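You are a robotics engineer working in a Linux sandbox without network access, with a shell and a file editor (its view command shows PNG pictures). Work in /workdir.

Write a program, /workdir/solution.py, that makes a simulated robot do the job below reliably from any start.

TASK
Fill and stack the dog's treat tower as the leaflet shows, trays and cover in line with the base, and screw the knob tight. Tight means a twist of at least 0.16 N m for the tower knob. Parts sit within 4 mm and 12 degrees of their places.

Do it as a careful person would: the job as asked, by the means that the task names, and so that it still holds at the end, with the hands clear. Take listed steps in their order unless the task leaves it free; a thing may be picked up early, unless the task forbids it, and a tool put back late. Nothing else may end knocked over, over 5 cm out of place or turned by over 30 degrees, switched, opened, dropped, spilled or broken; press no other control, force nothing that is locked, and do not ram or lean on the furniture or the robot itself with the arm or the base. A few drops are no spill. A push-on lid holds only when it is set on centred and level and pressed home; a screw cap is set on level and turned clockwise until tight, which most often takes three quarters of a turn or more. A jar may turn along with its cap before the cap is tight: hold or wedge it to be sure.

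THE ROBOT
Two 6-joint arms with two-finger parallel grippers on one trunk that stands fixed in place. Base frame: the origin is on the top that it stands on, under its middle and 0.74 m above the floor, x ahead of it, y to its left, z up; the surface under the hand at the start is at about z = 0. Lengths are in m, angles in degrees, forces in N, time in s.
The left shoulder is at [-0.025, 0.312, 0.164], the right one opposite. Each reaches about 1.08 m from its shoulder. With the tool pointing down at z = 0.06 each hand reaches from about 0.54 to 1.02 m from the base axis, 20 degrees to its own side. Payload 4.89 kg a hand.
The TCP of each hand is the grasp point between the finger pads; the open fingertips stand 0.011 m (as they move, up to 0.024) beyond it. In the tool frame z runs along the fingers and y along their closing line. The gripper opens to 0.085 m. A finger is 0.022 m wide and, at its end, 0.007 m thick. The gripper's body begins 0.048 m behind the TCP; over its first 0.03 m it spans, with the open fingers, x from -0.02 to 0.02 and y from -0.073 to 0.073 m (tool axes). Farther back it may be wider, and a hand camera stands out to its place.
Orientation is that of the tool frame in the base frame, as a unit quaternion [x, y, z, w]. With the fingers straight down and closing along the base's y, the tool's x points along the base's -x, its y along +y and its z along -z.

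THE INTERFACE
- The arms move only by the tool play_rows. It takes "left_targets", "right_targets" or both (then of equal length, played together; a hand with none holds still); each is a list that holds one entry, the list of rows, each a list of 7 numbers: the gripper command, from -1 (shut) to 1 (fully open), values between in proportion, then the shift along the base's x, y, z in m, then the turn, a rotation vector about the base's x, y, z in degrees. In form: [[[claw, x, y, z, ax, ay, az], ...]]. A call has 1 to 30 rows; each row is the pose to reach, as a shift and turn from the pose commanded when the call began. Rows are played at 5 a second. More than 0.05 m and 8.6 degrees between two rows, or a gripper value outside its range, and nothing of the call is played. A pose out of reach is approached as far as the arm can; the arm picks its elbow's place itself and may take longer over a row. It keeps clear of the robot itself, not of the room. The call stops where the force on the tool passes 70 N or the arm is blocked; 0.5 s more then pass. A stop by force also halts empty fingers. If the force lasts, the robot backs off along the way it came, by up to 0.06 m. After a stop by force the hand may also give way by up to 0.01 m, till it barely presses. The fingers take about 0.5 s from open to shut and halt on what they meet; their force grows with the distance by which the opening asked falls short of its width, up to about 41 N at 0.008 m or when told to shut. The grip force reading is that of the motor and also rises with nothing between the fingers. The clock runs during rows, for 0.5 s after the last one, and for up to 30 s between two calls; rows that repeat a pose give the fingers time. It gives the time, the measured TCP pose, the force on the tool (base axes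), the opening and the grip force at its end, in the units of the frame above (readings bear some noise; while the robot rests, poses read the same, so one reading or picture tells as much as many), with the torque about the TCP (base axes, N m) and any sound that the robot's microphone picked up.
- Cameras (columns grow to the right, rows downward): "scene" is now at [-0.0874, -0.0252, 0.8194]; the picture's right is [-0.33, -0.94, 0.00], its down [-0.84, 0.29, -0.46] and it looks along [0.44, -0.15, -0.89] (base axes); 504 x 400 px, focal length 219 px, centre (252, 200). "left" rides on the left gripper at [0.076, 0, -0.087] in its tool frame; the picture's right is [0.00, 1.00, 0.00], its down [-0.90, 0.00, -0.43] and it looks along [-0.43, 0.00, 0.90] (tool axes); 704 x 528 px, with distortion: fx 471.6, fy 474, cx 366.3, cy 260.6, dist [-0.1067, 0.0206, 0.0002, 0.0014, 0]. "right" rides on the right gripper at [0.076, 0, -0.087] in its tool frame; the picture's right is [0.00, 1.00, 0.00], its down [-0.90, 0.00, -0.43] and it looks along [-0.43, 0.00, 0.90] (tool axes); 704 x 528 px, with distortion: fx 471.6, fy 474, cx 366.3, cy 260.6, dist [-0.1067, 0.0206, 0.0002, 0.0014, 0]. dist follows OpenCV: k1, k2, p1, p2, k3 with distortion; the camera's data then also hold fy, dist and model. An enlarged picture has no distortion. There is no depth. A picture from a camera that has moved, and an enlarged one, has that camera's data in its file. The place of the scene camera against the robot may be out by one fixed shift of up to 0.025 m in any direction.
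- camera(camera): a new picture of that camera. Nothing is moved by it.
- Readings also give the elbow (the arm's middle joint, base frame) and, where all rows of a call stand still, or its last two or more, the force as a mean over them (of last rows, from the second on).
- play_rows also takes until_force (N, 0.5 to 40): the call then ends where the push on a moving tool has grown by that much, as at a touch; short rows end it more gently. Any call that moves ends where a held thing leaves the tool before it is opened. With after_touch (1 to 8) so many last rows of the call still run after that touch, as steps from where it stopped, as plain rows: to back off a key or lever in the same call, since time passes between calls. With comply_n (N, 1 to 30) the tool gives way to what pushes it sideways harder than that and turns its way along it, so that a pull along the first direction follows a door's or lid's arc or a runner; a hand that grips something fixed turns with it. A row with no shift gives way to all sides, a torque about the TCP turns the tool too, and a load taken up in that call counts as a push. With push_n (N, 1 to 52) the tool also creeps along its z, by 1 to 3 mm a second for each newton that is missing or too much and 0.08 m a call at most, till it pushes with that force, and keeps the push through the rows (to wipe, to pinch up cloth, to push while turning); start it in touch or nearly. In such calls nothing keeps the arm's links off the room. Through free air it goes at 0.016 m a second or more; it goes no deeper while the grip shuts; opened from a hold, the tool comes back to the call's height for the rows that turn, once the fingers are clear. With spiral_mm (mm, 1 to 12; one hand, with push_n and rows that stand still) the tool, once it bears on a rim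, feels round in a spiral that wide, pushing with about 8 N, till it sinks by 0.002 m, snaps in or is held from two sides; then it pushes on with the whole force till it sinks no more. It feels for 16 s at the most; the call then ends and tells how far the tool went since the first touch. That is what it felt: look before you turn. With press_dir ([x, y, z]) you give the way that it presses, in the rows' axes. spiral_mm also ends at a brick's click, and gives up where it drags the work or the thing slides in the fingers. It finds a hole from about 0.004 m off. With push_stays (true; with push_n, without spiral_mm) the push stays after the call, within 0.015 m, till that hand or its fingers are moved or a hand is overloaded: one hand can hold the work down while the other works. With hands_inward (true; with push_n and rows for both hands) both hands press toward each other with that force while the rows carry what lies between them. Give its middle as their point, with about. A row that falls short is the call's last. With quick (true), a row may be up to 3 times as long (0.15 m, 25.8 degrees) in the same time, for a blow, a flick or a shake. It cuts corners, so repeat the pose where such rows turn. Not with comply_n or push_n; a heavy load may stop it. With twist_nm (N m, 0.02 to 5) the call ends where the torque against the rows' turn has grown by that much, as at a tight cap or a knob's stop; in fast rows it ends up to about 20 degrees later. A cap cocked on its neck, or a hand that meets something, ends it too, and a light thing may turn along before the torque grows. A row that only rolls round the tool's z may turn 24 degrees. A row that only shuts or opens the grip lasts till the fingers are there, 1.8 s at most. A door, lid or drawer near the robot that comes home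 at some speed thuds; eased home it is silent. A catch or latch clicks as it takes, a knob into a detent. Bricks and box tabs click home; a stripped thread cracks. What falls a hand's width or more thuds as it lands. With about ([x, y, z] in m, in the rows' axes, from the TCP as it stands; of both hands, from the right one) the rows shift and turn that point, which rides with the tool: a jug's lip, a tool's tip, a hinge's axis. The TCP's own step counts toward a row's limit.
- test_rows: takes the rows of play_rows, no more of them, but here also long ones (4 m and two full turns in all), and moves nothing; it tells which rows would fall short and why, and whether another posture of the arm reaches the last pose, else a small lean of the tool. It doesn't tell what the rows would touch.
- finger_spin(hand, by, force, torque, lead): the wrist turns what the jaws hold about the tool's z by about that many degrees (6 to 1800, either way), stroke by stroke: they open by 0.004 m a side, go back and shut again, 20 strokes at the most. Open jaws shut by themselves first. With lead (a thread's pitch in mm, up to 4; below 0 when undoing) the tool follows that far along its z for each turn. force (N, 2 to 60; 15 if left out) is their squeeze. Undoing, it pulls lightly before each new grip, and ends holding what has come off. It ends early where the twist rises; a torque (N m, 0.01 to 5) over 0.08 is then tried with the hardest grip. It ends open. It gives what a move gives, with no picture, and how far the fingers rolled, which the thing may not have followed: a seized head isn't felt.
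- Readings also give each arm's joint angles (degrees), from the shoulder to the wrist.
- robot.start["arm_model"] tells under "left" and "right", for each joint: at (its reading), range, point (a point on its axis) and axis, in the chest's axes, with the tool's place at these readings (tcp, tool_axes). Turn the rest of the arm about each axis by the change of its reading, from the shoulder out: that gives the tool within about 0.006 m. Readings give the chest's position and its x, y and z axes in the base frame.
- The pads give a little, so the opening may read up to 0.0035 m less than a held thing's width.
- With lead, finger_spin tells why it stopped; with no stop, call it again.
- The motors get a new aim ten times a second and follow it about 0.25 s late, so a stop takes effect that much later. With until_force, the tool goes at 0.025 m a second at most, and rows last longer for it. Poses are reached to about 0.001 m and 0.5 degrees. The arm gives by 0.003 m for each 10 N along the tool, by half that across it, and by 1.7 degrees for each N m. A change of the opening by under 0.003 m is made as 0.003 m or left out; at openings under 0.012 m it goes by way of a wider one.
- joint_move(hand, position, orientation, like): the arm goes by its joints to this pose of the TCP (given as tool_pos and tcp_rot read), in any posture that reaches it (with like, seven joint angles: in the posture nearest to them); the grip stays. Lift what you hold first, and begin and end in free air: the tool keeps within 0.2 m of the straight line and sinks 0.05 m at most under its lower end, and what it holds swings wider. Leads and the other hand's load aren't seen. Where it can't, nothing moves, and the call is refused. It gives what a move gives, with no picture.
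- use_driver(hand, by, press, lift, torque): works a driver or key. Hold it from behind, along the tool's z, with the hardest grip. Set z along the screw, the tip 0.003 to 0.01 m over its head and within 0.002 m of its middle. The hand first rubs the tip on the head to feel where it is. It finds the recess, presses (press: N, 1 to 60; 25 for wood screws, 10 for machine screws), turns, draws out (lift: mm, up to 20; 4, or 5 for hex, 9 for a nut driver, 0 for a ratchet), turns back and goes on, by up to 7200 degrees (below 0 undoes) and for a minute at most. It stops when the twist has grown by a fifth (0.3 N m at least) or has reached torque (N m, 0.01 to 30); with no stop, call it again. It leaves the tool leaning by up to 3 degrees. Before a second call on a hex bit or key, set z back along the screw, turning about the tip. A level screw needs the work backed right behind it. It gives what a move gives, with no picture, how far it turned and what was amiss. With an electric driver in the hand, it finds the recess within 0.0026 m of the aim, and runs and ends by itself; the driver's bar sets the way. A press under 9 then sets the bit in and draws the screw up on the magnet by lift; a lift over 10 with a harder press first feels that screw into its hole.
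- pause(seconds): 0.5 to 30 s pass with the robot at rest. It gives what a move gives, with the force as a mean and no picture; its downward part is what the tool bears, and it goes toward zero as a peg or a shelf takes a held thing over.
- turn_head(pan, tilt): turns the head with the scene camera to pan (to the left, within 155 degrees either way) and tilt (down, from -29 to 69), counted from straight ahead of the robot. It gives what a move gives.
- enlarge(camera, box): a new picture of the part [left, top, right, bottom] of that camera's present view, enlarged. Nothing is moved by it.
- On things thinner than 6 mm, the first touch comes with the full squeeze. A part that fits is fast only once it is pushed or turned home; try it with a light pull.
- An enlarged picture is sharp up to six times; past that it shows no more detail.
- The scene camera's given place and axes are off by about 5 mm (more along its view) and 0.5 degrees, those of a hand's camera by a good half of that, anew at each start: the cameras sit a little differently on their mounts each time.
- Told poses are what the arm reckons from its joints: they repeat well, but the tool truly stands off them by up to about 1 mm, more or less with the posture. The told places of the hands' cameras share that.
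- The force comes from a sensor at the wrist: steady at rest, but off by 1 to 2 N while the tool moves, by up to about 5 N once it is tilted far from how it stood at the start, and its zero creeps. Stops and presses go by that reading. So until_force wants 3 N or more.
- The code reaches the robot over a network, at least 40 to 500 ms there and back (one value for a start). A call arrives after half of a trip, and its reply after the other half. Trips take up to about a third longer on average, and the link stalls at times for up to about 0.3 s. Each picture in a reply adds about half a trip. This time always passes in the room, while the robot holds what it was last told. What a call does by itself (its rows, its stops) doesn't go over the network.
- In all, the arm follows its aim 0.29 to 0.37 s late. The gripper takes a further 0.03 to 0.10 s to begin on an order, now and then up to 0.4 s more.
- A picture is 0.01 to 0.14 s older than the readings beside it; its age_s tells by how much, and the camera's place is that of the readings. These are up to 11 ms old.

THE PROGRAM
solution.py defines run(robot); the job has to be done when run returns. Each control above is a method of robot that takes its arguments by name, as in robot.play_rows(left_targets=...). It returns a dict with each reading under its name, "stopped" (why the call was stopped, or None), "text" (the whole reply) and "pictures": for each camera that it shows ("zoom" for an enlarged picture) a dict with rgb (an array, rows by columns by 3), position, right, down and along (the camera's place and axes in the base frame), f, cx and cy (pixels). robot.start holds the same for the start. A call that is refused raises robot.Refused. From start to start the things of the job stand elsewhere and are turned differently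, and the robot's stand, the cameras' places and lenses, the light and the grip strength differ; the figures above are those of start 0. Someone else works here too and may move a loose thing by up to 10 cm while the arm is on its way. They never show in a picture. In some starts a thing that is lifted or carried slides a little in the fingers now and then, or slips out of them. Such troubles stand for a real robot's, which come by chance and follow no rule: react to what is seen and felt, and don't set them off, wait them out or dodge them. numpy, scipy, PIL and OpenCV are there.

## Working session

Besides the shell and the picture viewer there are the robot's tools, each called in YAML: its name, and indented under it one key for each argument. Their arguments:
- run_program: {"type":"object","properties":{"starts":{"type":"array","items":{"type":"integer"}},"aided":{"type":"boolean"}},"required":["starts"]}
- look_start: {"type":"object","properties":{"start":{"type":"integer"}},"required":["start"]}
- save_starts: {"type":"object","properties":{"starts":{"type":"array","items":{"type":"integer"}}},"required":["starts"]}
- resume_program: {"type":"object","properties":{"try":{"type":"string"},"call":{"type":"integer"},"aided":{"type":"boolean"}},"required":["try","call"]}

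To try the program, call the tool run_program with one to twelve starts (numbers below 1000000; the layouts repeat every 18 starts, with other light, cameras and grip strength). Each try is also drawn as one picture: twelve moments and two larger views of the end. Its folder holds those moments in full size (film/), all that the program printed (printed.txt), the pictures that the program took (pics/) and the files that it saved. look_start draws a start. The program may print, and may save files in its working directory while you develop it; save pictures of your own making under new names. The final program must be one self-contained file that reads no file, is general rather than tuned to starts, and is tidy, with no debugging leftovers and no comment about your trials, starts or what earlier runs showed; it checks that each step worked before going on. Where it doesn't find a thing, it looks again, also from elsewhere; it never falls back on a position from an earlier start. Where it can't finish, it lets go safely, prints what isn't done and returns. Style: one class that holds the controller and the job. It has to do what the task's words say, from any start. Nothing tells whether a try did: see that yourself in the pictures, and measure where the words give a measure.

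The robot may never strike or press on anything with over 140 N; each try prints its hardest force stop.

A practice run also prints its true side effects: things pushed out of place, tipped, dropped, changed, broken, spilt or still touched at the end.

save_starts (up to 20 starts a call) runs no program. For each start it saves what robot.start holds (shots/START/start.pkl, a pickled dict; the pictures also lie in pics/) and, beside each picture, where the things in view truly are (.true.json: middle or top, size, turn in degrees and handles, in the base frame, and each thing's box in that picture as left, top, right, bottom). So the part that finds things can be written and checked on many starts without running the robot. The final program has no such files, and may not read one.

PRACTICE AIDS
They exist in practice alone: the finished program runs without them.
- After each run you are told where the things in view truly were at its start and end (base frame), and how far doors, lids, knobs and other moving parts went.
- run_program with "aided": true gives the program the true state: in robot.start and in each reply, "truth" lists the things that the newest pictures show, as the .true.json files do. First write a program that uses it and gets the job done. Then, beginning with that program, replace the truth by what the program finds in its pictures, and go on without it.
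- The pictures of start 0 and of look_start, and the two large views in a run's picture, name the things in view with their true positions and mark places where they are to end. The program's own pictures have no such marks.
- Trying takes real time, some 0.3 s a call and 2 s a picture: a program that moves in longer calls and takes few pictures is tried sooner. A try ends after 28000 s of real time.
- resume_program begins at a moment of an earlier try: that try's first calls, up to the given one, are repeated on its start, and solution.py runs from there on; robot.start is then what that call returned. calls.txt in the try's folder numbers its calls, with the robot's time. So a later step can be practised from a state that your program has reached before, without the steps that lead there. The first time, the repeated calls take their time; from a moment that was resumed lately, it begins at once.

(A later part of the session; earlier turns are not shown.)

```bash
cd /workdir && cat src/1_arm.py src/2_move.py
```

```text
    # ---------------------------------------------------------------- the arms and the room

    def joints(self, hand, tools):
        """The arm's posture, elbow up, for each of the tool poses."""
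        side, up = SIDE[hand], np.array([0.0, 0.0, 1.0])
        shoulder = self.foot[hand] + SHOULDER_Z * up
        wrist = tools[:, :3, 3] - HAND_LENGTH * tools[:, :3, 2] - shoulder
        radius = np.hypot(wrist[:, 0], wrist[:, 1])
        heading = np.arctan2(wrist[:, 1], wrist[:, 0]) - side * np.arcsin(np.minimum(WRIST_ASIDE / radius, 1))
        ahead = np.stack([np.cos(heading), np.sin(heading), 0 * heading], 1)
        aside = side * np.cross(up, ahead)
        link = side * np.cross(tools[:, :3, 2], aside)
        link /= np.linalg.norm(link, axis=1, keepdims=True)
        forearm_end = wrist - WRIST_LINK * link - WRIST_ASIDE * aside
        along, height = np.sum(forearm_end * ahead, 1), forearm_end[:, 2]
        bend = np.arccos(np.clip((along**2 + height**2 - UPPER_ARM**2 - FOREARM**2) / (2 * UPPER_ARM * FOREARM), -1, 1))
        lift = np.arctan2(along, height) - np.arctan2(FOREARM * np.sin(bend), UPPER_ARM + FOREARM * np.cos(bend))
        elbow = UPPER_ARM * (np.sin(lift)[:, None] * ahead + np.cos(lift)[:, None] * up)
        roll = np.degrees(np.arctan2(np.sum(link * tools[:, :3, 1], 1), -np.sum(link * tools[:, :3, 0], 1)))
        valid = (radius > WRIST_ASIDE + 0.02) & (np.abs(roll) < 164) & (np.abs(np.degrees(bend) - 88) < 72)
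        return SimpleNamespace(shoulder=shoulder + 0 * elbow, elbow=shoulder + elbow, wrist=shoulder + forearm_end,
                               aside=aside, link=link, heading=np.degrees(heading), roll=roll, valid=valid)

    def arm_spheres(self, hand, arm):
        """Spheres (x, y, z, radius) round the arm's links: those near the trunk, and the outer ones."""
        def chain(start, end, count, radius):
            centres = np.linspace(start, end, count, axis=1)
            return np.concatenate([centres, np.full((*centres.shape[:2], 1), radius)], 2)

        foot, aside = self.foot[hand] + 0 * arm.shoulder, arm.aside
        inner = (chain(foot, foot + [0, 0, 0.02], 2, 0.076),
                 chain(foot + [0, 0, 0.06], arm.shoulder + [0, 0, 0.02], 5, 0.064),
                 chain(arm.shoulder + 0.05 * aside, arm.shoulder + 0.16 * aside, 4, 0.068),
                 chain(arm.shoulder + 0.138 * aside, arm.elbow + 0.138 * aside, 10, 0.056))
        outer = (chain(arm.elbow + 0.16 * aside, arm.elbow + 0.01 * aside, 4, 0.068),
                 chain(arm.elbow + 0.007 * aside, arm.wrist + 0.007 * aside, 9, 0.048),
                 chain(arm.wrist - 0.02 * aside, arm.wrist + 0.07 * aside, 3, 0.047),
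                 chain(arm.wrist + WRIST_ASIDE * aside - 0.025 * arm.link,
                       arm.wrist + WRIST_ASIDE * aside + WRIST_LINK * arm.link, 4, 0.047))
        return np.concatenate(inner, 1), np.concatenate(outer, 1)

    def hand_spheres(self, opening, load=None):
        """Spheres round the wrist, the hand's camera and plug, the fingers and the load, in the tool frame."""
        tip, half = np.interp(opening, *FINGERTIP), opening / 2
        spheres = [(0, 0, z, 0.042) for z in (-0.27, -0.21, -0.18, -0.15, -0.12)]
        spheres += [(0, 0, -0.075, 0.028), (0.082, 0, -0.095, 0.021), (0.052, 0, -0.112, 0.014),
                    (-0.043, 0, -0.088, 0.019), (-0.043, 0, -0.103, 0.019)]
        for side in (-1, 1):
            spheres += [(0, side * 0.049, -0.07, 0.022), (0, side * (half + 0.014), tip - 0.054, 0.019),
                        (0, side * (half + 0.005), tip - 0.028, 0.013)]
            spheres += [(x, side * (half + 0.004), tip - 0.007, 0.007) for x in (-0.006, 0.006)]
        if load is not None:
            length, width, height = SIZE[load.kind]
            radius = height / 2
            xs = np.linspace(radius - length / 2, length / 2 - radius, int(length / 0.025) + 1)
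            centres = [(x, side * (width / 2 - radius), radius) for x in xs for side in (-1, 1)]
            spheres += [(*centre, radius) for centre in self.apply(load.pose, centres)]
        return np.array(spheres, float)

    def box(self, frame, length, width, bottom, top):
        """A box that stands on a frame's origin, as its middle's pose and its half size."""
        return frame @ self.pose(z=(bottom + top) / 2), np.array([length, width, top - bottom]) / 2

    def part_box(self, kind, pose):
        return self.box(pose, *SIZE[kind][:2], 0, SIZE[kind][2])

    def tower_boxes(self):
        if self.base is None:
            return []
        return [self.part_box("base", self.base), self.box(self.base, *SIZE["tray"][:2], 0, self.height),
                self.box(self.base, 0.020, 0.020, 0, POST_SHOULDER), self.box(self.base, 0.012, 0.012, 0, POST_TOP)]

    def fixed_boxes(self):
        """The head with its mast, and the leaflet with its prop."""
        boxes = [self.box(self.pose(), 0.092, 0.092, 0, 0.06), self.box(self.pose(x=-0.012), 0.17, 0.058, 0.06, 0.11),
                 self.box(self.pose(x=0.015, pitch=-13), 0.058, 0.058, 0, 0.8), self.box(self.pose(x=-0.15), 0.2, 0.18, 0.69, 0.96)]
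        if self.leaflet is not None:
            width, depth, height = SIZE["leaflet"]
            card = self.leaflet @ self.pose(yaw=90, pitch=np.degrees(np.arctan2(depth, height))) @ self.pose(x=0.08)
            boxes += [self.box(card, 0.18, width + 0.03, 0, np.hypot(depth, height) + 0.02)]
        return boxes

    def clearance(self, hand, tools, opening, load=None, boxes=(), floor=-np.inf):
        """The least room that the arm, its hand and the load have over these tool poses; negative if out of reach.

        Besides the robot, the walls and the leaflet, it counts the given boxes and a level floor."""
        arm = self.joints(hand, tools)
        if not arm.valid.all():
            return -1.0

        def gap(a, b):
            squares = (np.sum(a[..., :3] ** 2, -1)[..., None] + np.sum(b[..., :3] ** 2, -1)[..., None, :]
                       - 2 * a[..., :3] @ np.swapaxes(b[..., :3], -1, -2))
            return (np.sqrt(np.abs(squares)) - a[..., 3, None] - b[..., None, :, 3]).min()

        def whole(name, posture, poses, spheres):
            radii = np.broadcast_to(spheres[:, 3:], (len(poses), len(spheres), 1))
            return (*self.arm_spheres(name, posture), np.concatenate([self.apply(poses, spheres[:, :3]), radii], 2))

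        inner, outer, tool = whole(hand, arm, tools, self.hand_spheres(opening, load))
        other = self.other(hand)
        rest = self.rest[other][None]
        neighbour = np.concatenate(whole(other, self.joints(other, rest), rest, self.hand_spheres(FULL_OPENING)), 1)
        moving = np.concatenate([inner[:, 7:], outer, tool], 1).reshape(-1, 4)
        gaps = [gap(moving, neighbour[0]) - 0.024, gap(np.concatenate([outer[:, -4:], tool], 1), inner) - 0.014,
                gap(tool[:, 3:], outer[:, 4:13]), (moving[:, 2] - moving[:, 3]).min() - floor,
                self.table[1, 0] - (moving[:, 0] + moving[:, 3]).max(),
                (moving[:, 1] - moving[:, 3]).min() - self.table[0, 1] + 0.17]
        for middle, half in (*self.fixed_boxes(), *boxes):
            outside = np.maximum(np.abs((moving[:, :3] - middle[:3, 3]) @ middle[:3, :3]) - half, 0)
            gaps.append((np.linalg.norm(outside, axis=1) - moving[:, 3]).min())
        self.gaps = np.array(gaps)
        return float(min(gaps))

    def to_polar(self, hand, tool):
        """A tool pose as bearing and distance from the arm's foot, height, yaw against the bearing, and lean."""
        x, y, z = tool[:3, 3] - self.foot[hand]
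        bearing = np.degrees(np.arctan2(y, x)) + 90 * -SIDE[hand]
        bearing = self.wrap(bearing) + 90 * SIDE[hand]
        axis = np.cross(DOWN[:3, 2], tool[:3, 2])
        lean = axis / np.sinc(np.arccos(np.clip(-tool[2, 2], -1, 1)) / np.pi)
        yaw = self.yaw(self.nudge([0, 0, 0, *-lean]) @ tool @ DOWN)
        arm = self.joints(hand, tool[None])
        expected = self.wrap(arm.heading[0] - bearing) - arm.roll[0]
        turn = expected + self.wrap(yaw - bearing - expected)
        return np.array([bearing, np.hypot(x, y), z, turn, *np.degrees(self.pose(yaw=-yaw)[:2, :3] @ lean)])

    def from_polar(self, hand, polar):
        bearing, radius, z, turn = polar[:, :4].T
        lean = Rotation.from_rotvec(np.c_[polar[:, 4:], 0 * z], degrees=True)
        tools = np.tile(np.eye(4), (len(polar), 1, 1))
        tools[:, :3, :3] = (Rotation.from_rotvec(np.outer(bearing + turn, [0, 0, 1]), degrees=True) * lean).as_matrix()
        tools[:, :3, 3] = self.foot[hand] + np.c_[radius * np.cos(np.radians(bearing)), radius * np.sin(np.radians(bearing)), z]
        return tools @ DOWN

    @staticmethod
    def polar_length(a, b):
        """The length of a move in metres, where turning counts as the way that takes as long."""
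        step = b - a
        shift = np.linalg.norm([np.radians(step[0]) * max(a[1], b[1]), step[1], step[2]])
        return float(np.hypot(shift, 0.005 * np.linalg.norm([step[0] + step[3], step[4], step[5]])))

    def route(self, hand, start, goal, opening, load=None):
        """The corners, in polar form, of a clear way between two tool poses; None if there is none."""
        def room(tools):
            return self.clearance(hand, tools, opening, load, self.tower_boxes(), floor=0.022)

        def clear(a, b):
            key = (a.tobytes(), b.tobytes())
            if key not in checked:
                tools = self.from_polar(hand, np.linspace(a, b, int(self.polar_length(a, b) / 0.015) + 2))
                checked[key] = room(tools[::4]) >= wanted and room(tools) >= wanted
            return checked[key]

        checked = {}
        wanted = min(0.014, room(start[None]) - 0.001, room(goal[None]) - 0.001)
        if wanted < -0.5:
            return None
        first, last = self.to_polar(hand, start), self.to_polar(hand, goal)
        ways = [[first, last]]
        if not clear(first, last):
            top = max(first[2], last[2])
            for z in (top, top + 0.04, top + 0.08, top + 0.14, top + 0.22):
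                over = [np.r_[end[:2], z, end[3:]] for end in (first, last)]
                ways += [[first, over[0], last], [first, over[1], last], [first, *over, last]]
                for _ in range(40):
                    shares = np.sort(self.random.uniform(size=(2, 6)), axis=0)
                    vias = first + shares * (last - first) + self.random.normal(size=(2, 6)) * [12, 0.08, 0, 25, 0, 0]
                    vias[:, 2] = z
                    ways += [[first, vias[0], last], [first, *vias, last], [first, over[0], *vias, over[1], last]]
            ways.sort(key=lambda way: sum(self.polar_length(a, b) + 0.04 for a, b in zip(way, way[1:])))
        return next((way for way in ways if all(clear(a, b) for a, b in zip(way, way[1:]))), None)

    def park_pose(self, hand):
        """High over the arm's foot, where the arm is out of the other's way and hides little of the table."""
        return self.from_polar(hand, np.array([[SIDE[hand] * 124.0, 0.22, 0.70, SIDE[hand] * -40.0, 0, 0]]))[0]

    @staticmethod
    def other(hand):
        return "left" if hand == "right" else "right"

    # ---------------------------------------------------------------- moving

    def tool(self, hand):
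        pose = np.eye(4)
        pose[:3, :3] = Rotation.from_quat(self.state[f"{hand}_tcp_rot"]).as_matrix()
        pose[:3, 3] = self.state[f"{hand}_tool_pos"]
        return pose

    def width(self, hand):
        return self.state[f"{hand}_width"]

    def play(self, hand, tools, **options):
        """Plays the tool poses as rows. Returns why the robot stopped, or None."""
        claw = 2 * self.opening[hand] / FULL_OPENING - 1
        origin = self.tool(hand)
        for first in range(0, len(tools), 30):
            chunk = np.array(tools[first:first + 30])
            turns = Rotation.from_matrix(chunk[:, :3, :3] @ origin[:3, :3].T).as_rotvec(degrees=True)
            jumps = np.flatnonzero(np.linalg.norm(turns, axis=1) > 170)
            if len(jumps):
                cut = first + jumps[0]
                return self.play(hand, tools[first:cut], **options) or self.play(hand, tools[cut:], **options)
            rows = np.c_[np.full(len(chunk), claw), chunk[:, :3, 3] - origin[:3, 3], turns]
            self.state = self.robot.play_rows(**{f"{hand}_targets": [rows.tolist()]}, **options)
            if self.state["stopped"]:
                return self.state["stopped"]
            origin = chunk[-1]
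        return None

    @staticmethod
    def eased(length, step):
        """Shares of a way, one for each row, that begin and end gently and keep the rows under a step."""
        count = int(np.ceil(length / step)) + 2
        speeds = np.minimum(np.minimum(np.arange(count) + 0.5, np.arange(count)[::-1] + 0.5) / 2, 1)
        return np.cumsum(speeds) / speeds.sum()

    def line(self, start, goal, shares):
        turn = Rotation.from_matrix(goal[:3, :3] @ start[:3, :3].T).as_rotvec()
        tools = np.tile(start, (len(shares), 1, 1))
        tools[:, :3, :3] = Rotation.from_rotvec(np.outer(shares, turn)).as_matrix() @ start[:3, :3]
        tools[:, :3, 3] += np.outer(shares, goal[:3, 3] - start[:3, 3])
        return tools

    def slide(self, hand, goal, step=0.02, **options):
        """A straight move. Returns why the robot stopped, or None."""
        start = self.tool(hand)
        turn = np.degrees(Rotation.from_matrix(goal[:3, :3] @ start[:3, :3].T).magnitude())
        length = max(np.linalg.norm(goal[:3, 3] - start[:3, 3]), turn * step / 6)
        return self.play(hand, self.line(start, goal, self.eased(length, step)), **options)

    def travel(self, hand, goal):
        """Brings the tool to a pose by a clear way."""
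        way = self.route(hand, self.tool(hand), goal, max(self.opening[hand], self.width(hand)), self.held)
        if way is None:
            raise self.Trouble(f"the {hand} hand has no clear way")
        step = 0.035 if self.held is None else 0.025
        polar = [a + np.outer(self.eased(self.polar_length(a, b), step), b - a) for a, b in zip(way, way[1:])]
        stopped = self.play(hand, self.from_polar(hand, np.concatenate(polar)))
        if stopped or np.linalg.norm(self.tool(hand)[:3, 3] - goal[:3, 3]) > 0.005:
            raise self.Trouble(f"the {hand} hand didn't get there ({stopped or 'out of reach'})")

    def grip(self, hand, opening):
        """Moves the fingers alone and returns the width that they reach."""
        self.opening[hand] = opening
        self.play(hand, [self.tool(hand)] * 3)
        return self.width(hand)

    def park(self, hand):
        if np.linalg.norm(self.tool(hand)[:3, 3] - self.park_pose(hand)[:3, 3]) > 0.01:
            self.travel(hand, self.park_pose(hand))
        self.rest[hand] = self.park_pose(hand)

    def park_both(self):
        for hand in (self.hand, self.other(self.hand)):
            self.park(hand)

    def use(self, hand):
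        """Gets the other arm out of a hand's way."""
        self.park(self.other(hand))
        self.hand = hand

    def lower(self, hand, goal, force, gently=0.005):
        """Goes straight to a pose, the last stretch slowly, and ends at a touch. Returns the way that is left."""
        start = self.tool(hand)
        length = np.linalg.norm(goal[:3, 3] - start[:3, 3])
        left = np.r_[np.arange(0, gently, 0.001), np.arange(gently, length, 0.0035)]
        stopped = self.play(hand, self.line(start, goal, 1 - left[left < length][::-1] / length), until_force=force)
        self.note("lower", (stopped or "")[:18], (self.tool(hand)[:3, 3] - goal[:3, 3]) * 1e3, self.state[f"{hand}_contact_force"])
        return self.tool(hand)[2, 3] - goal[2, 3]
```

```bash
cd /workdir && cat src/3_see.py
```

```text
    # ---------------------------------------------------------------- seeing

    @staticmethod
    def outline(kind):
        """Points on a part's edges, with their outward normals and the radius to which the edge is rounded.

        An edge with facing 1 shows only from in front of its wall, and one with -1 only from behind it."""
        def oval(x, y, a, b, step):
            angles = np.linspace(0, 2 * np.pi, max(10, int(np.pi * (a + b) / step)), endpoint=False)
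            normals = np.c_[np.cos(angles) / a, np.sin(angles) / b]
            return np.c_[x + a * np.cos(angles), y + b * np.sin(angles), normals / np.linalg.norm(normals, axis=1)[:, None]]

        def oblong(x, a, b, step, corner):
            us, vs = (np.linspace(corner - half, half - corner, int(2 * half / step)) for half in (a, b))
            return np.array([(x + u, side * b, 0, side) for u in us for side in (-1, 1)]
                            + [(x + side * a, v, side, 0) for v in vs for side in (-1, 1)])

        def bone(x, y, radius, waist, step):
            centres = np.array([(i * x, j * y) for i in (-1, 1) for j in (-1, 1)])
            lobes = np.concatenate([oval(*centre, radius, radius, step) for centre in centres])
            rim = np.concatenate([oblong(0, x, waist, step, 0), lobes[np.any(np.abs(lobes[:, :2]) > (x, waist), 1)]])
            return rim[np.linalg.norm(rim[:, None, :2] - centres, axis=2).min(1) > radius - 1e-6]

        top = SIZE[kind][2]
        if kind == "base":
            plate = oblong(0, 0.1145, 0.0546, 0.006, 0.003)
            marks = [(0, 0.045, 0.0054, 0.005)] + [(i * x, y, 0.0023, 0.003) for i in (-1, 1)
                                                   for x, y in ((0.003, 0.0344), (0.008, 0.0393))]
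            paws = np.concatenate([oval(x, j * y, a, b, 0.0015) for x, y, a, b in marks for j in (-1, 1)])
            loops = [(plate, top - 0.006, 0.005, -1), (plate, 0.006, 0.005, 1), (paws, top + 0.0007, 0, 0)]
        else:
            holes = [oval(0, 0, 0.0106, 0.0106, 0.003)]
            if kind == "treat":
                rim, holes, top = bone(0.016, 0.005, 0.0068, 0.0073, 0.0015), [], 0.0153
            elif kind == "washer":
                rim = oval(0, 0, 0.0188, 0.0188, 0.002)
            elif kind == "knob":
                angles = np.radians(np.arange(0, 360, 5))
                wave = (0.0196 + 0.0012 * np.cos(8 * angles)) * np.exp(1j * angles)
                normals = np.exp(1j * np.angle(np.roll(wave, -1) - np.roll(wave, 1))) * -1j
                rim, holes, top = np.c_[wave.real, wave.imag, normals.real, normals.imag], [], 0.0248
            else:
                rim = bone(0.085, 0.012, 0.017, 0.0225, 0.003)
                if kind == "tray":
                    holes += [oblong(i * POCKET_X, 0.027, 0.0165, 0.003, 0.003) for i in (-1, 1)]
            foot = oval(0, 0, 0.017, 0.017, 0.003) if kind == "knob" else rim[::2]
            chamfer = 0.0012 if kind == "washer" else 0
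            loops = [(rim, top, 0, 0), (foot, 0, 0, 1)] + [(hole, top - chamfer, 0, 0) for hole in holes]
        table = np.concatenate([np.c_[loop[:, :2], [z] * len(loop), loop[:, 2:], [(0, rounding, facing)] * len(loop)]
                                for loop, z, rounding, facing in loops])
        return SimpleNamespace(points=table[:, :3], normals=table[:, 3:6], rounding=table[:, 6], facing=table[:, 7])

    def view(self, picture, camera):
        """A picture with its camera's corrected pose, its colour gradients, and the fingers that stand in it."""
        told = np.eye(4)
        told[:3, :3] = Rotation.from_matrix(np.c_[picture["right"], picture["down"], picture["along"]]).as_matrix()
        told[:3, 3] = picture["position"]
        tone = cv2.GaussianBlur(np.log(picture["rgb"].astype(np.float32) + 24), (0, 0), 0.8)
        gradient = [cv2.Sobel(tone, cv2.CV_32F, i, 1 - i, scale=0.125) for i in (1, 0)]
        pose, fingers = self.pose(*self.scene_shift) @ told, []
        if camera in SIDE:
            pose = told @ self.mount[camera]
            half = self.width(camera) / 2
            tip = np.interp(2 * half, *FINGERTIP)
            for side in (-1, 1):
                fingers += [self.box(self.tool(camera) @ self.pose(y=side * (half + aside)), length, thickness, tip - back, tip - front)
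                            for aside, length, thickness, back, front in ((0.004, 0.024, 0.011, 0.045, -0.001),
                                                                          (0.016, 0.034, 0.036, 0.09, 0.036))]
        return SimpleNamespace(
            rgb=picture["rgb"], tone=tone, gradient=gradient, noise=np.median(np.linalg.norm(gradient[0][::4, ::4], axis=2)),
            told=told, pose=pose, fingers=fingers,
            matrix=np.array([[picture["f"], 0, picture["cx"]], [0, picture.get("fy", picture["f"]), picture["cy"]]]),
            dist=picture.get("dist", np.zeros(5)))

    def look(self, camera):
        return self.view(self.robot.camera(camera=camera)["pictures"][camera], camera)

    @staticmethod
    def project(view, points, camera=None):
        camera = view.pose if camera is None else camera
        local = (points - camera[:3, 3]) @ camera[:3, :3]
        x, y = np.moveaxis(np.clip(local[..., :2] / np.maximum(local[..., 2:], 1e-3), -1.5, 1.5), -1, 0)
        k1, k2, p1, p2, k3 = view.dist
        r = x * x + y * y
        gain = 1 + r * (k1 + r * (k2 + r * k3))
        bent = [x * gain + 2 * p1 * x * y + p2 * (r + 2 * x * x), y * gain + p1 * (r + 2 * y * y) + 2 * p2 * x * y]
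        return np.stack(bent, -1) @ view.matrix[:, :2] + view.matrix[:, 2]

    @staticmethod
    def sample(image, pixels):
        return cv2.remap(image, pixels.astype(np.float32), None, cv2.INTER_LINEAR, borderMode=cv2.BORDER_REPLICATE)

    def in_sight(self, view, points, blockers=()):
        """Which points lie in the picture, with neither a finger nor one of the boxes in front of them."""
        pixels = self.project(view, points)
        seen = np.all((pixels > 3) & (pixels < np.array(view.rgb.shape[1::-1]) - 4), -1)
        for middle, half in (*view.fingers, *blockers):
            eye = (view.pose[:3, 3] - middle[:3, 3]) @ middle[:3, :3]
            rays = (points - view.pose[:3, 3]) @ middle[:3, :3] + 1e-12
            near, far = (-np.sign(rays) * half - eye) / rays, (np.sign(rays) * half - eye) / rays
            seen &= (near.max(-1) < 0) | (near.max(-1) > np.minimum(far.min(-1), 0.995))
        return seen

    def match_edges(self, view, kind, pose, reach, blockers):
        """For each visible point of a part's outline, the picture's edge across it within reach pixels."""
        outline = self.outlines[kind]
        rays = outline.points - self.apply(np.linalg.inv(pose), view.pose[None, :3, 3])
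        tangents = np.cross([0, 0, 1], outline.normals)
        across = np.cross(rays, tangents)
        points = outline.points + across * (outline.rounding / np.linalg.norm(across, axis=1))[:, None]
        shown = outline.facing * np.sum(rays * outline.normals, 1) <= 0
        seen = shown & self.in_sight(view, self.apply(pose, points), blockers)
        if seen.sum() < 12:
            return None
        pixels = self.project(view, self.apply(pose, points[seen]))
        along = self.project(view, self.apply(pose, points[seen] + 0.001 * tangents[seen])) - pixels
        normals = along[:, ::-1] * [1, -1] / np.linalg.norm(along, axis=1)[:, None]
        steps = np.arange(-reach - 0.5, reach + 0.51, 0.5)
        gx, gy = (self.sample(g, pixels[:, None] + steps[:, None] * normals[:, None]) for g in view.gradient)
        nx, ny = normals.T[:, :, None, None]
        strength = np.linalg.norm(gx * nx + gy * ny, axis=2)
        sharp = (strength - 1.5 * np.linalg.norm(gx * ny - gy * nx, axis=2))[:, 1:-1] / view.noise
        before, middle, after = strength[:, :-2], strength[:, 1:-1], strength[:, 2:]
        peaks = (middle > before) & (middle >= after) & (sharp > 1.2)
        merit = peaks * np.clip(sharp, 0, 25) ** 0.5 * np.exp(-0.5 * (steps[1:-1] / (0.6 * reach)) ** 2)
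        best = np.arange(len(pixels)), merit.argmax(1)
        curve = np.minimum(before[best] - 2 * middle[best] + after[best], -1e-9)
        offsets = steps[1:-1][best[1]] + 0.25 * np.clip((before[best] - after[best]) / curve, -1, 1)
        weights = peaks[best] * np.clip(sharp[best] / 6, 0, 1) * np.where(outline.facing[seen] > 0, 0.3, 1)
        return SimpleNamespace(points=points[seen], normals=normals, targets=pixels + offsets[:, None] * normals,
                               offsets=offsets, weights=weights, main=outline.facing[seen] <= 0, share=seen.sum() / shown.sum())

    def edge_errors(self, view, edges, pose, camera=None):
        return np.sum((self.project(view, self.apply(pose, edges.points), camera) - edges.targets) * edges.normals, 1)

    def fit(self, view, kind, guess, reach=0.003, freedom=LYING, blockers=()):
        """Fits a part's outline to the picture, from a guess that is within about reach metres.

        freedom tells how far, in metres and radians, the part may be off the guess along and about its axes.
        The result has the pose, the share of the outline in sight and the share of that which matches; or it is None."""
        pixel = np.linalg.norm(guess[:3, 3] - view.pose[:3, 3]) / view.matrix[0, 0]
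        freedom, shares = np.array(freedom), np.zeros(6)
        fine = max(1.5, 0.0008 / pixel)
        for span in np.geomspace(max(reach / pixel, fine), fine, 5):
            edges = self.match_edges(view, kind, guess @ self.nudge(shares * freedom), np.ceil(2 * span) / 2, blockers)
            if edges is None:
                return None
            for scale in (0.6 * span, 0.35 * span):
                errors, *nearby = (self.edge_errors(view, edges, guess @ self.nudge((shares + step) * freedom))
                                   for step in np.r_[np.zeros((1, 6)), 0.01 * np.eye(6)])
                slopes = (np.array(nearby) - errors) / 0.01
                weighted = slopes * edges.weights / (1 + (errors / scale) ** 2) / (4 * scale**2)
                shares -= np.linalg.solve(weighted @ slopes.T + np.eye(6), weighted @ errors + shares)
        pose = guess @ self.nudge(shares * freedom)
        hits = (np.abs(self.edge_errors(view, edges, pose)) < 0.7 * fine) * np.minimum(2 * edges.weights, 1)
        return SimpleNamespace(kind=kind, pose=pose, score=hits[edges.main].sum() / max(edges.main.sum(), 12),
                               share=edges.share, edges=edges)

    def search(self, view, kind, centre, radius, freedom=LYING, blockers=()):
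        """The parts of a kind that lie level within a square about a point (x, y, z of their underside), best first."""
        length, _, height = SIZE[kind]
        cell = 0.0025 if length > 0.1 else 0.0012
        margin = int(length * 0.6 / cell) + 3
        count = int(radius / cell) + margin
        xs = np.arange(-count, count + 1) * cell
        plane = np.stack(np.broadcast_arrays(xs, xs[:, None], height), -1) + centre
        blur = 0.4 * cell * view.matrix[0, 0] / np.linalg.norm(view.pose[:3, 3] - centre)
        flat = self.sample(cv2.GaussianBlur(view.tone, (0, 0), blur), self.project(view, plane))
        gx, gy = (cv2.Sobel(flat, cv2.CV_32F, i, 1 - i, scale=0.125) for i in (1, 0))
        field = np.sum((gx + 1j * gy) ** 2, 2)
        field *= self.in_sight(view, plane, blockers) / (np.abs(field) + 0.035**2)
        field = cv2.GaussianBlur(np.dstack([field.real, field.imag]).astype(np.float32), (0, 0), 0.6)

        outline = self.outlines[kind]
        points, normals = (array[outline.facing <= 0] @ [1, 1j, 0] for array in (outline.points, outline.normals))
        points += normals * outline.rounding[outline.facing <= 0]
        yaws = np.arange(0, SYMMETRY[kind], 3 if length > 0.1 else 7.5)
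        scores = []
        for turn in np.exp(1j * np.radians(yaws)):
            stencil = np.zeros((2 * margin + 1,) * 2, complex)
            cells = np.round(points * turn / cell) + margin * (1 + 1j)
            np.add.at(stencil, (cells.imag.astype(int), cells.real.astype(int)), (normals * turn) ** 2 / len(points))
            scores.append(cv2.matchTemplate(field, np.dstack([stencil.real, stencil.imag]).astype(np.float32), cv2.TM_CCORR))
        best, found = np.max(scores, 0), []
        for _ in range(14 if kind == "treat" else 6):
            row, column = np.unravel_index(best.argmax(), best.shape)
            if best[row, column] < 0.13:
                break
            cv2.circle(best, (int(column), int(row)), int(0.02 / cell), 0, -1)
            yaw = yaws[np.argmax([score[row, column] for score in scores])]
            guess = self.pose(*np.add(centre, [xs[column + margin], xs[row + margin], 0]), yaw)
            part = self.fit(view, kind, guess, 1.6 * cell, freedom, blockers)
            if part is not None and part.score > (0.35 if kind == "base" else GOOD_FIT) and part.share > 0.4:
                found.append(part)
        return found

    def colours(self, view, part, blockers):
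        """How unlike a part is to each colour that parts of its size have. Hue counts most, as gloss leaves it alone."""
        def traits(rgb):
            red, green, blue = rgb
            tint = np.array([red - green, (red + green - 2 * blue) / np.sqrt(3)])
            strength = np.linalg.norm(tint) + 0.12 * max(rgb)
            return np.array([*tint / (strength + 0.1 * max(rgb)), 0.2 * np.log(strength + 4), 0.2 * np.log(max(rgb) + 8)])

        spots = {"base": ((0.02, 0.05), (0.06, 0.05), (0.1, 0.05)), "treat": ((0.015, 0.005), (0.005, 0.002)),
                 "washer": ((0.011, 0.011),), "knob": ((0.007, 0.007),)}.get(part.kind, ((0.093, 0.012), (0.02, 0.014)))
        points = self.apply(part.pose, [(i * x, j * y, SIZE[part.kind][2]) for x, y in spots for i in (-1, 1) for j in (-1, 1)])
        seen = self.in_sight(view, points, blockers)
        pixels = self.project(view, points[seen] if seen.any() else points)[:, None] + list(product((-1, 0, 1), repeat=2))
        part.rgb = np.median(self.sample(view.rgb, pixels), (0, 1))
        return {name: np.linalg.norm(traits(part.rgb) - traits(rgb))
                for name, rgb in COLOURS.items() if SIZE[name[0]][0] == SIZE[part.kind][0]}
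```

```bash
cd /workdir && cat src/4_find.py
```

```text
    # ---------------------------------------------------------------- finding things

    def map_room(self, view):
        """Finds the table's edges and the leaflet, in a picture that shows the whole table."""
        cell = 0.005
        xs, ys = np.arange(-0.3, 1.2, cell), np.arange(-1.2, 1.2, cell)
        plane = np.stack(np.broadcast_arrays(xs[:, None], ys, 0.0), -1)
        tone = self.sample(view.tone, self.project(view, plane))
        hue = tone - tone.mean(2, keepdims=True)
        usual = np.median(hue[(xs > 0.15) & (xs < 0.5)][:, np.abs(ys) < 0.3], (0, 1))
        bare = np.linalg.norm(hue - usual, axis=2) < 0.3 * np.linalg.norm(usual)
        bare &= self.in_sight(view, plane)
        for axis, (places, shares) in enumerate(((xs, bare[:, np.abs(ys) < 0.5].mean(1)),
                                                 (ys, bare[(xs > 0.25) & (xs < 0.7)].mean(0)))):
            total, middle = np.cumsum(shares - 0.25), np.searchsorted(places, (0.3, 0.0)[axis])
            self.table[:, axis] = places[total[:middle].argmin()], places[middle + total[middle:].argmax()]

        half = SIZE["leaflet"][0] / 2
        grid = np.stack(np.meshgrid(*[np.arange(-0.28, 0.281, cell)] * 2, indexing="ij"), -1)
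        best = 0.5
        for yaw in range(-135, -44, 2):
            along, back = np.moveaxis(grid @ self.pose(yaw=yaw)[:2, :2], -1, 0)
            card = (np.abs(along) < half) & (back > 0) & (back < 0.04)
            front = (np.abs(along) < half) & (back < 0) & (back > -0.03)
            sides = (np.abs(np.abs(along) - half - 0.035) < 0.025) & (back > 0) & (back < 0.04)
            stencil = (front / front.sum() + sides / sides.sum()) / 2 - card / card.sum()
            scores = cv2.filter2D(bare.astype(np.float32), -1, stencil)
            i, j = np.unravel_index(scores.argmax(), scores.shape)
            if scores[i, j] > best:
                best, self.leaflet = scores[i, j], self.pose(xs[i], ys[j], 0, yaw)

    def scene_tiles(self):
        """Enlarged pictures of the table, each with the middle of the square that it shows."""
        self.state = self.robot.turn_head(pan=0, tilt=62)
        whole = self.look("scene")
        self.map_room(whole)
        tiles = []
        for x in np.arange(0.1, self.table[1, 0], 0.26):
            for y in np.linspace(self.table[0, 1] + 0.15, self.table[1, 1] - 0.15, 5):
                corners = self.project(whole, np.array([(x + i, y + j, 0) for i in (-0.19, 0.19) for j in (-0.21, 0.21)]))
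                box = np.clip([corners.min(0), corners.max(0)], 0, whole.rgb.shape[1::-1]).astype(int)
                if np.all(box[1] - box[0] > 30):
                    picture = self.robot.enlarge(camera="scene", box=box.ravel().tolist())["pictures"]["zoom"]
                    tiles.append((self.view(picture, "scene"), np.array([x, y, 0])))
        return tiles

    def gather(self, tiles, kinds, freedom=LYING):
        """The parts of these kinds that lie on the table in the pictures, each once and the surest first."""
        seen, parts = [], []
        for (view, centre), kind in product(tiles, kinds):
            blockers = self.fixed_boxes() + ([] if kind == "base" else self.tower_boxes())
            for part in self.search(view, kind, centre, 0.15, freedom, blockers):
                unlike = self.colours(view, part, blockers)
                name = min(unlike, key=unlike.get)
                if name[0] == kind and unlike[name] < 0.4:
                    part.colour, part.diff = name[1], unlike[name]
                    seen.append(part)
        for part in sorted(seen, key=lambda part: -part.score * part.share**0.3):
            on_table = np.all((self.table[0] < part.pose[:2, 3]) & (part.pose[:2, 3] < self.table[1]))
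            if on_table and not any(self.overlap(part, other) for other in parts):
                parts.append(part)
        return parts

    def overlap(self, a, b):
        """Whether the middle of one part lies within the other."""
        return any(np.all(np.abs((np.linalg.inv(one.pose) @ two.pose)[:2, 3]) < np.array(SIZE[one.kind][:2]) * 0.45)
                   for one, two in ((a, b), (b, a)))

    def survey(self):
        """Finds the base and the loose parts with the scene camera."""
        tiles = self.scene_tiles()
        for base in self.gather(tiles, ["base"])[:1]:
            if self.apart(base.pose, self.base) > 0.015:
                self.base = self.like(base, self.base)
        self.loose = self.gather(tiles, GRIP)
        for p in self.loose: self.note("  loose", p.kind, p.colour, round(p.score, 2), round(p.share, 2), round(p.diff, 2), p.rgb, part=(p.kind, p.pose))

    def like(self, part, pose):
        """Of the poses in which a part looks the same, the one that is turned most like the given one."""
        turn = self.yaw(pose) - self.yaw(part.pose)
        return part.pose @ self.pose(yaw=turn - self.wrap(turn, SYMMETRY[part.kind]))

    def spot(self, view, kind, colour, pose, radius, blockers=(), freedom=LYING):
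        """The pose of the part of that kind and colour that lies nearest to a pose, and at its height; or None."""
        parts = self.search(view, kind, pose[:3, 3], radius, freedom, blockers)
        near = self.fit(view, kind, pose, 0.003, freedom, blockers)
        if near is not None and near.score > GOOD_FIT:
            parts.append(near)
        unlikes = [self.colours(view, part, blockers) for part in parts]
        parts = [part for part, unlike in zip(parts, unlikes) if unlike[kind, colour] < min(0.35, *unlike.values()) + 0.2]
        if not parts:
            return None
        return self.like(max(parts, key=lambda part: part.score - 3 * self.apart(part.pose, pose)), pose)

    def calibrate(self, hand):
        """Finds how a hand's camera sits on its mount, from pictures of the base from all round."""
        self.use(hand)
        facing = self.joints(hand, (self.raised(self.base, 0.2) @ DOWN)[None]).heading[0]
        stands = ((0.0, 0, 0.22), (0.0, 25, 0.21), (-0.09, -10, 0.12))
        sights = []
        for index, yaw in enumerate(np.linspace(-140, 140, 8)):
            back, lean, height = stands[index % 3]
            tool = self.pose(*self.base[:3, 3], facing + yaw) @ self.pose(x=back, pitch=lean) @ self.pose(z=height) @ DOWN
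            if self.clearance(hand, tool[None], FULL_OPENING, boxes=self.tower_boxes()) < 0.015:
                continue
            self.travel(hand, tool)
            view = self.look(hand)
            base = self.spot(view, "base", "grey", self.base, 0.12, self.tower_boxes()[2:], ROUGH)
            if base is None:
                raise self.Trouble("the base is not where it was seen")
            self.base = self.pose(*base[:2, 3], 0, self.yaw(base))
            sights.append((view, self.match_edges(view, "base", base, 2.5, self.tower_boxes()[2:])))

        def errors(x):
            base = self.base @ self.nudge([x[6], x[7], 0, 0, 0, x[8]])
            return np.concatenate([self.edge_errors(view, edges, base, view.told @ self.nudge(x)) * edges.weights * edges.main
                                   for view, edges in sights] + [x[:3] / 0.002, x[3:6] / 0.0035])

        result = least_squares(errors, np.zeros(9), loss="soft_l1", f_scale=0.4, x_scale=0.001)
        self.note("calib", hand, len(sights), result.x[:3] * 1e3, np.degrees(result.x[3:6]), np.percentile(np.abs(result.fun), 80))
        if len(sights) < 4 or np.percentile(np.abs(result.fun), 80) > 1.0:
            raise self.Trouble(f"the {hand} camera's pictures of the base don't agree")
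        self.mount[hand] = self.nudge(result.x)
        self.base = self.base @ self.nudge([*result.x[6:8], 0, 0, 0, result.x[8]])

    def get_bearings(self):
        """Finds the base and the parts, and takes the error out of all three cameras."""
        self.park_both()
        self.base = None
        tiles = self.scene_tiles()
        parts = self.gather(tiles, ("base", "tray", "cover"), ROUGH)
        bases = [part for part in parts if part.kind == "base"]
        if not bases:
            raise self.Trouble("the base is not in sight")
        level = np.median([part.pose[2, 3] for part in parts])
        eye = tiles[0][0].pose[:3, 3]
        place = eye + (bases[0].pose[:3, 3] - eye) * (eye[2] - level) / (eye[2] - bases[0].pose[2, 3])
        self.base = self.pose(*place[:2], 0, self.yaw(bases[0].pose))
        for hand in SIDE:
            self.calibrate(hand)
        if np.linalg.norm(self.base[:3, 3] - place) > 0.045:
            raise self.Trouble("the base has been moved")
        self.scene_shift += self.base[:3, 3] - place
        self.note("scene", self.scene_shift * 1e3)
        self.park_both()
        self.survey()
```

```bash
cd /workdir && cat src/5_handle.py src/6_job.py harness.py
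```

```text
    # ---------------------------------------------------------------- handling parts

    def grasp(self, kind, offset, lean):
        """The tool's pose in a part's frame, when it grips that far along the part and leans along it."""
        width, height = GRIP[kind]
        corner = 0.011 * abs(np.sin(np.radians(lean)))
        height = max(height - corner / 3, 0.002) + corner
        return self.pose(x=offset, z=height, pitch=lean) @ self.pose(z=np.interp(width, *FINGERTIP)) @ DOWN

    def rises(self, tool, heights):
        return np.array([self.raised(tool, height) for height in heights])

    def plans(self, part, target):
        """The ways to take a part to its place, best first: by which hand, how gripped, and which way round."""
        kind = part.kind
        width = GRIP[kind][0]
        turns = [self.pose(yaw=yaw) for yaw in range(0, 360, max(SYMMETRY[kind], 30))]
        offsets = (0, -0.056, 0.056) if SIZE[kind][0] > 0.1 else (0,)
        leans = (0,) if kind == "knob" else (0, -8, -16, -24, -32, 8, 16, 24, 32)
        around = [self.part_box(other.kind, other.pose) for other in self.loose
                  if other is not part and self.apart(other.pose, part.pose) < 0.3]
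        post = self.tower_boxes()[2:]
        around += post if part.pose[2, 3] > 0.01 else self.tower_boxes()
        drop = POCKET_DEPTH - GRIP[kind][1] if kind == "treat" else 0
        plans = []
        for hand, offset, lean in product(SIDE, offsets, leans):
            grasp = self.grasp(kind, offset, lean)
            load = SimpleNamespace(kind=kind, pose=np.linalg.inv(grasp))
            takes, puts = [], []
            for turn in turns:
                tools = self.rises(target @ turn @ grasp, np.linspace(drop, POST_TOP + 0.02 - target[2, 3], 5))
                room = self.clearance(hand, tools, width + 0.01, boxes=post)
                if room > 0.004:
                    puts.append((min(room, 0.016), target @ turn, self.to_polar(hand, tools[-1])))
            for turn, gap in product(turns if puts else (), (0.024, 0.014)):
                tools = self.rises(part.pose @ turn @ grasp, (0, 0.025, 0.05))
                room = min(self.clearance(hand, tools, width + gap, boxes=around), self.clearance(hand, tools, width, load) + 0.01)
                if room > 0:
                    takes.append((min(room, 0.02) + gap / 2, part.pose @ turn, self.to_polar(hand, tools[-1]), width + gap))
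            for take, put in product(takes, puts):
                merit = (100 * (take[0] + put[0]) - 0.02 * abs(lean) - 4 * abs(offset) - 2 * offset
                         - 0.3 * self.polar_length(take[2], put[2]) - 0.2 * (hand != self.hand) - 0.5 * take[2][1])
                plans.append(SimpleNamespace(merit=merit, hand=hand, grasp=grasp, load=load, opening=take[3],
                                             source=take[1], target=put[1], info=(hand, offset, lean, take[0] - (take[3] - width) / 2, put[0])))
        return sorted(plans, key=lambda plan: -plan.merit)

    def choose(self, part, target):
        """The best plan for which there is a clear way from the part to the tower."""
        for plan in self.plans(part, target)[:12]:
            over = self.raised(plan.target, POST_TOP + 0.018 - target[2, 3]) @ plan.grasp
            if self.route(plan.hand, self.raised(plan.source, 0.045) @ plan.grasp, over, plan.opening, plan.load):
                self.note("plan", part.colour, part.kind, plan.info)
                return plan
        raise self.Trouble(f"no hand can take the {part.colour} {part.kind} to its place")

    def take(self, part, plan):
        """Looks at a part from ever nearer, and grips it."""
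        hand, kind = plan.hand, part.kind
        width, tips = GRIP[kind]
        self.use(hand)
        self.opening[hand] = plan.opening
        hover = max(self.rises(plan.source @ plan.grasp, (0.05, 0.08, 0.11)), key=lambda tool: tool[2, 3] * (
            self.clearance(hand, tool[None], FULL_OPENING, boxes=self.tower_boxes()) > 0.01 or -1))
        self.travel(hand, hover)
        pose, heights = plan.source, [SIZE[kind][2] - tips + 0.012, 0.0]
        for attempt in range(6):
            seen = self.spot(self.look(hand), kind, part.colour, pose, 0.03, self.tower_boxes()[2:])
            if seen is None or self.apart(seen, plan.source) > 0.025 or abs(self.wrap(self.yaw(seen) - self.yaw(plan.source))) > 15:
                raise self.Trouble(f"the {part.colour} {kind} is not where it was seen")
            self.note("seen", (np.linalg.inv(pose) @ seen)[:3, 3] * 1e3, self.yaw(np.linalg.inv(pose) @ seen), part=(kind, seen))
            steady = self.apart(seen, pose) < 0.003
            if not heights:
                break
            if attempt and not steady:
                heights.insert(0, SIZE[kind][2] - tips + 0.012)
            pose, height = seen, heights.pop(0)
            if height:
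                self.slide(hand, self.raised(pose @ plan.grasp, height))
            elif self.lower(hand, pose @ plan.grasp, 6, 0.002) > 0.002:
                raise self.Trouble(f"the fingers met something at the {part.colour} {kind}")
        if heights or not steady:
            raise self.Trouble(f"the {part.colour} {kind} has shifted")
        closed = self.grip(hand, width - 0.011)
        self.note("grip", closed * 1e3, self.state[f"{hand}_gripper_force"])
        if not -0.006 < closed - width < 0.005:
            raise self.Trouble(f"the fingers missed the {part.colour} {kind}")
        self.held = SimpleNamespace(kind=kind, colour=part.colour, pose=plan.load.pose, taken=plan.load.pose, source=pose, width=closed)

    def check_hold(self, view):
        """Measures how the held part sits in the fingers."""
        held, tool = self.held, self.tool(self.hand)
        fits = [self.fit(view, held.kind, tool @ held.taken @ self.pose(z=z), 0.003, WEDGED if held.kind == "treat" else IN_HAND)
                for z in (0, -0.005, -0.01)]
        best = max((fit for fit in fits if fit is not None), key=lambda fit: fit.score, default=None)
        if abs(self.width(self.hand) - held.width) > 0.005 or best is None or best.score < 0.35:
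            raise self.Trouble(f"the {held.colour} {held.kind} has slipped")
        change = np.linalg.inv(tool @ held.taken) @ best.pose
        self.note("hold", round(best.score, 2), change[:3, 3] * 1e3, Rotation.from_matrix(change[:3, :3]).as_rotvec(degrees=True), part=(held.kind, best.pose))
        held.pose = np.linalg.inv(tool) @ best.pose

    def load_boxes(self):
        return [self.part_box(self.held.kind, self.tool(self.hand) @ self.held.pose)] if self.held else []

    def sight_base(self, view, over):
        """Goes from near a pose over the tower to where the camera sees most of the base, and measures the base."""
        hand, outline = self.hand, self.outlines["base"]

        def merit(tool):
            if self.clearance(hand, tool[None], self.width(hand), self.held, self.tower_boxes()) < 0.012:
                return -1
            relative = self.tool(hand) @ np.linalg.inv(tool)
            blockers = [(relative @ middle, half) for middle, half in self.tower_boxes()[1:]] + self.load_boxes()
            seen = self.in_sight(view, self.apply(relative @ self.base, outline.points), blockers)
            return seen[outline.facing < 0].mean() + seen[outline.facing == 0].mean() - self.apart(tool, over)

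        shifts = product(np.arange(-0.15, 0.16, 0.05), repeat=2)
        self.travel(hand, max((self.pose(x, y, 0.01) @ over for x, y in shifts), key=merit))
        view = self.look(hand)
        base = self.spot(view, "base", "grey", self.base, 0.03, self.tower_boxes()[1:] + self.load_boxes())
        if base is None or self.apart(base, self.base) > 0.02:
            raise self.Trouble("the tower is not where it was seen")
        self.note("base", (np.linalg.inv(self.base) @ base)[:3, 3] * 1e3, self.yaw(np.linalg.inv(self.base) @ base), part=("base", base))
        self.base = self.pose(*base[:2, 3], 0, self.yaw(base))
        return view

    def carry(self, plan):
        """Lifts the held part and brings it over its place. Returns the place, as newly measured."""
        hand, place = self.hand, np.linalg.inv(self.base) @ plan.target

        def over():
            return self.raised(self.base @ place, POST_TOP + 0.015 - place[2, 3]) @ np.linalg.inv(self.held.pose)

        if self.slide(hand, self.raised(self.tool(hand), 0.045), 0.012):
            raise self.Trouble(f"the {self.held.colour} {self.held.kind} didn't come up")
        view = self.look(hand)
        self.check_hold(view)
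        self.sight_base(view, over())
        self.travel(hand, over())
        self.check_hold(self.look(hand))
        self.slide(hand, over())
        return self.base @ place

    def let_go(self, by=0.014):
        """Opens the fingers and lifts them clear of the post."""
        hand = self.hand
        self.grip(hand, min(self.width(hand) + by, FULL_OPENING))
        self.held = None
        self.slide(hand, self.raised(self.tool(hand), max(POST_TOP + 0.055 - self.tool(hand)[2, 3], 0.03)))

    def thread(self, place):
        """Lowers the held part over the post and on to the stack."""
        held = self.held
        if self.lower(self.hand, self.raised(place, -0.002) @ np.linalg.inv(held.pose), 8, 0.006) > 0.0045:
            raise self.Trouble(f"the {held.colour} {held.kind} didn't go down the post")

    def drop_in(self, place, tray):
        """Lowers the held treat into its pocket, as far as the fingers go."""
        hand, held = self.hand, self.held
        pocket = np.linalg.inv(self.pose(*self.base[:2, 3], tray.place[2, 3], self.yaw(self.base))) @ place
        self.slide(hand, self.raised(place, POCKET_DEPTH + 0.012) @ np.linalg.inv(held.pose))
        view = self.look(hand)
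        self.check_hold(view)
        seen = self.fit(view, "tray", self.base @ tray.place, 0.003, LYING, self.tower_boxes()[2:] + self.load_boxes())
        if seen is None or seen.score < GOOD_FIT:
            raise self.Trouble("the tray is not where it was put")
        self.note("tray", round(seen.score, 2), (np.linalg.inv(self.base @ tray.place) @ seen.pose)[:3, 3] * 1e3, part=("tray", seen.pose))
        tool = seen.pose @ pocket @ np.linalg.inv(held.pose)
        tips = self.apply(tool, [(x, 0, np.interp(held.width, *FINGERTIP)) for x in (-0.011, 0.011)])
        tool = self.raised(tool, max(self.height + 0.0007 - tips[:, 2].min(), 0))
        self.slide(hand, self.raised(tool, self.tool(hand)[2, 3] - tool[2, 3]))
        if self.lower(hand, tool, 4, 0.003) > 0.003:
            raise self.Trouble(f"the {held.colour} treat didn't go into its pocket")

    # ---------------------------------------------------------------- the job

    def steps(self):
        """The leaflet's steps, each with the part's place in the base's frame."""
        steps, z = [], SIZE["base"][2]

        def stack(kind, colour):
            nonlocal z
            steps.append(SimpleNamespace(kind=kind, colour=colour, place=self.pose(z=z)))
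            z += SIZE[kind][2]
            return steps[-1]

        for tray_colour, treat_colour in LAYERS:
            tray = stack("tray", tray_colour)
            steps += [SimpleNamespace(kind="treat", colour=treat_colour, place=self.pose(x, 0, z - POCKET_DEPTH), tray=tray)
                      for x in (-POCKET_X, POCKET_X)]
        for kind, colour in (("cover", "orange"), ("washer", "white"), ("knob", "red")):
            stack(kind, colour)
        return steps

    def find(self, step):
        parts = [part for part in self.loose if (part.kind, part.colour) == (step.kind, step.colour)]
        if not parts:
            raise self.Trouble(f"the {step.colour} {step.kind} is not in sight")
        return parts[0]

    def inspect(self, step):
        seen = self.spot(self.look(self.hand), step.kind, step.colour, self.base @ step.place, 0.01, self.tower_boxes()[2:])
        if seen is None:
            raise self.Trouble(f"the {step.colour} {step.kind} is not in its place")
        error = np.linalg.inv(self.base @ step.place) @ seen
        self.note("placed", error[:3, 3] * 1e3, self.yaw(error), part=(step.kind, seen))

    def do(self, step):
        part = self.find(step)
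        plan = self.choose(part, self.base @ step.place)
        self.take(part, plan)
        self.loose = [other for other in self.loose if other is not part]
        place = self.carry(plan)
        if step.kind == "knob":
            return self.screw(place)
        if step.kind == "treat":
            self.drop_in(place, step.tray)
        else:
            self.thread(place)
            self.height = step.place[2, 3] + SIZE[step.kind][2]
        self.let_go()
        self.inspect(step)

    def screw(self, place):
        hand = self.hand
        self.lower(hand, self.raised(place, 0.004) @ np.linalg.inv(self.held.pose), 4, 0.014)
        for _ in range(4):
            self.state = self.robot.finger_spin(hand=hand, by=1800, force=20, torque=0.25, lead=THREAD_PITCH_MM)
            self.note("spin", self.state["text"])
            if self.state["stopped"]:
                break
        self.let_go()
        self.look(hand)

    def note(self, *words, part=None):
        pass

    def run(self):
        for hand in SIDE:
            self.slide(hand, self.raised(self.tool(hand), max(0.45 - self.tool(hand)[2, 3], 0)), 0.04)
            self.rest[hand] = self.tool(hand)
        self.get_bearings()
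        for step in self.steps():
            self.do(step)
        self.park_both()


def run(robot):
    TreatTower(robot).run()
import sys,os,time,pickle,traceback; sys.path.insert(0,'/workdir')
from tower import *
np.set_printoptions(precision=1,suppress=True,linewidth=200)
class Spy:
    def __init__(s,r): s._r=r; s.start=r.start; s.Refused=r.Refused; s.n=0; s.t=0; s.truth=None; s.shots=[]
    def __getattr__(s,name):
        f=getattr(s._r,name)
        def g(**k):
            r=f(**k); s.n+=1; s.t=r.get('time_s',s.t)
            if r.get('truth') and r.get('pictures') and 'zoom' not in r['pictures']: s.truth=r['truth']
            return r
        return g
class Dev(TreatTower):
    def note(self,*w,part=None):
        w=['%.2f'%x if isinstance(x,float) else str(tuple(round(float(y),3) if not isinstance(y,str) else y for y in x)) if isinstance(x,tuple) else str(x) for x in w]
        if part and self.robot.truth:
            k,P=part; c=self.apply(P,[(0,0,SIZE[k][2]/2 if k!='base' else 0.0765)])[0]
            ts=[t for t in self.robot.truth if k in t['name']]
            if ts:
                t=min(ts,key=lambda t:np.linalg.norm(c-t['centre']))
                w.append('| err %s %.1f'%((c-t['centre'])*1e3,self.wrap(self.yaw(P)-t['yaw'],SYMMETRY[k])))
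        with open('log.txt','a') as f: f.write('%d %.0fs '%(self.robot.n,self.robot.t)+' '.join(w)+'\n')
    def look(self,camera):
        v=super().look(camera)
        self.robot.shots.append(dict(n=self.robot.n,camera=camera,pose=v.pose,told=v.told,fingers=v.fingers,matrix=v.matrix,dist=v.dist,base=self.base,height=self.height,
            held=None if self.held is None else dict(vars(self.held)),tool=self.tool(camera) if camera in SIDE else None,truth=self.robot.truth))
        return v
    def snap(self,tag):
        import copy
        self.saves=getattr(self,'saves',{}); self.saves[self.robot.n]=copy.deepcopy({k:v for k,v in vars(self).items() if k not in('robot','state','outlines','saves')})
        self.note('SNAP',tag)
    def do(self,step):
        self.snap(step.colour+' '+step.kind); return super().do(step)
    def screw(self,*a):
        self.snap('screw'); return super().screw(*a)
    def dump(self):
        keep={k:v for k,v in vars(self).items() if k not in('robot','state','outlines','saves')}
        pickle.dump(dict(shots=self.robot.shots,me=keep,saves=getattr(self,'saves',None)),open('dev.pkl','wb'))
def run(robot):
    T=Dev(Spy(robot))
    try: T.run()
    except Exception: 
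        T.note(traceback.format_exc()); print(traceback.format_exc().splitlines()[-1])
    T.dump()
```

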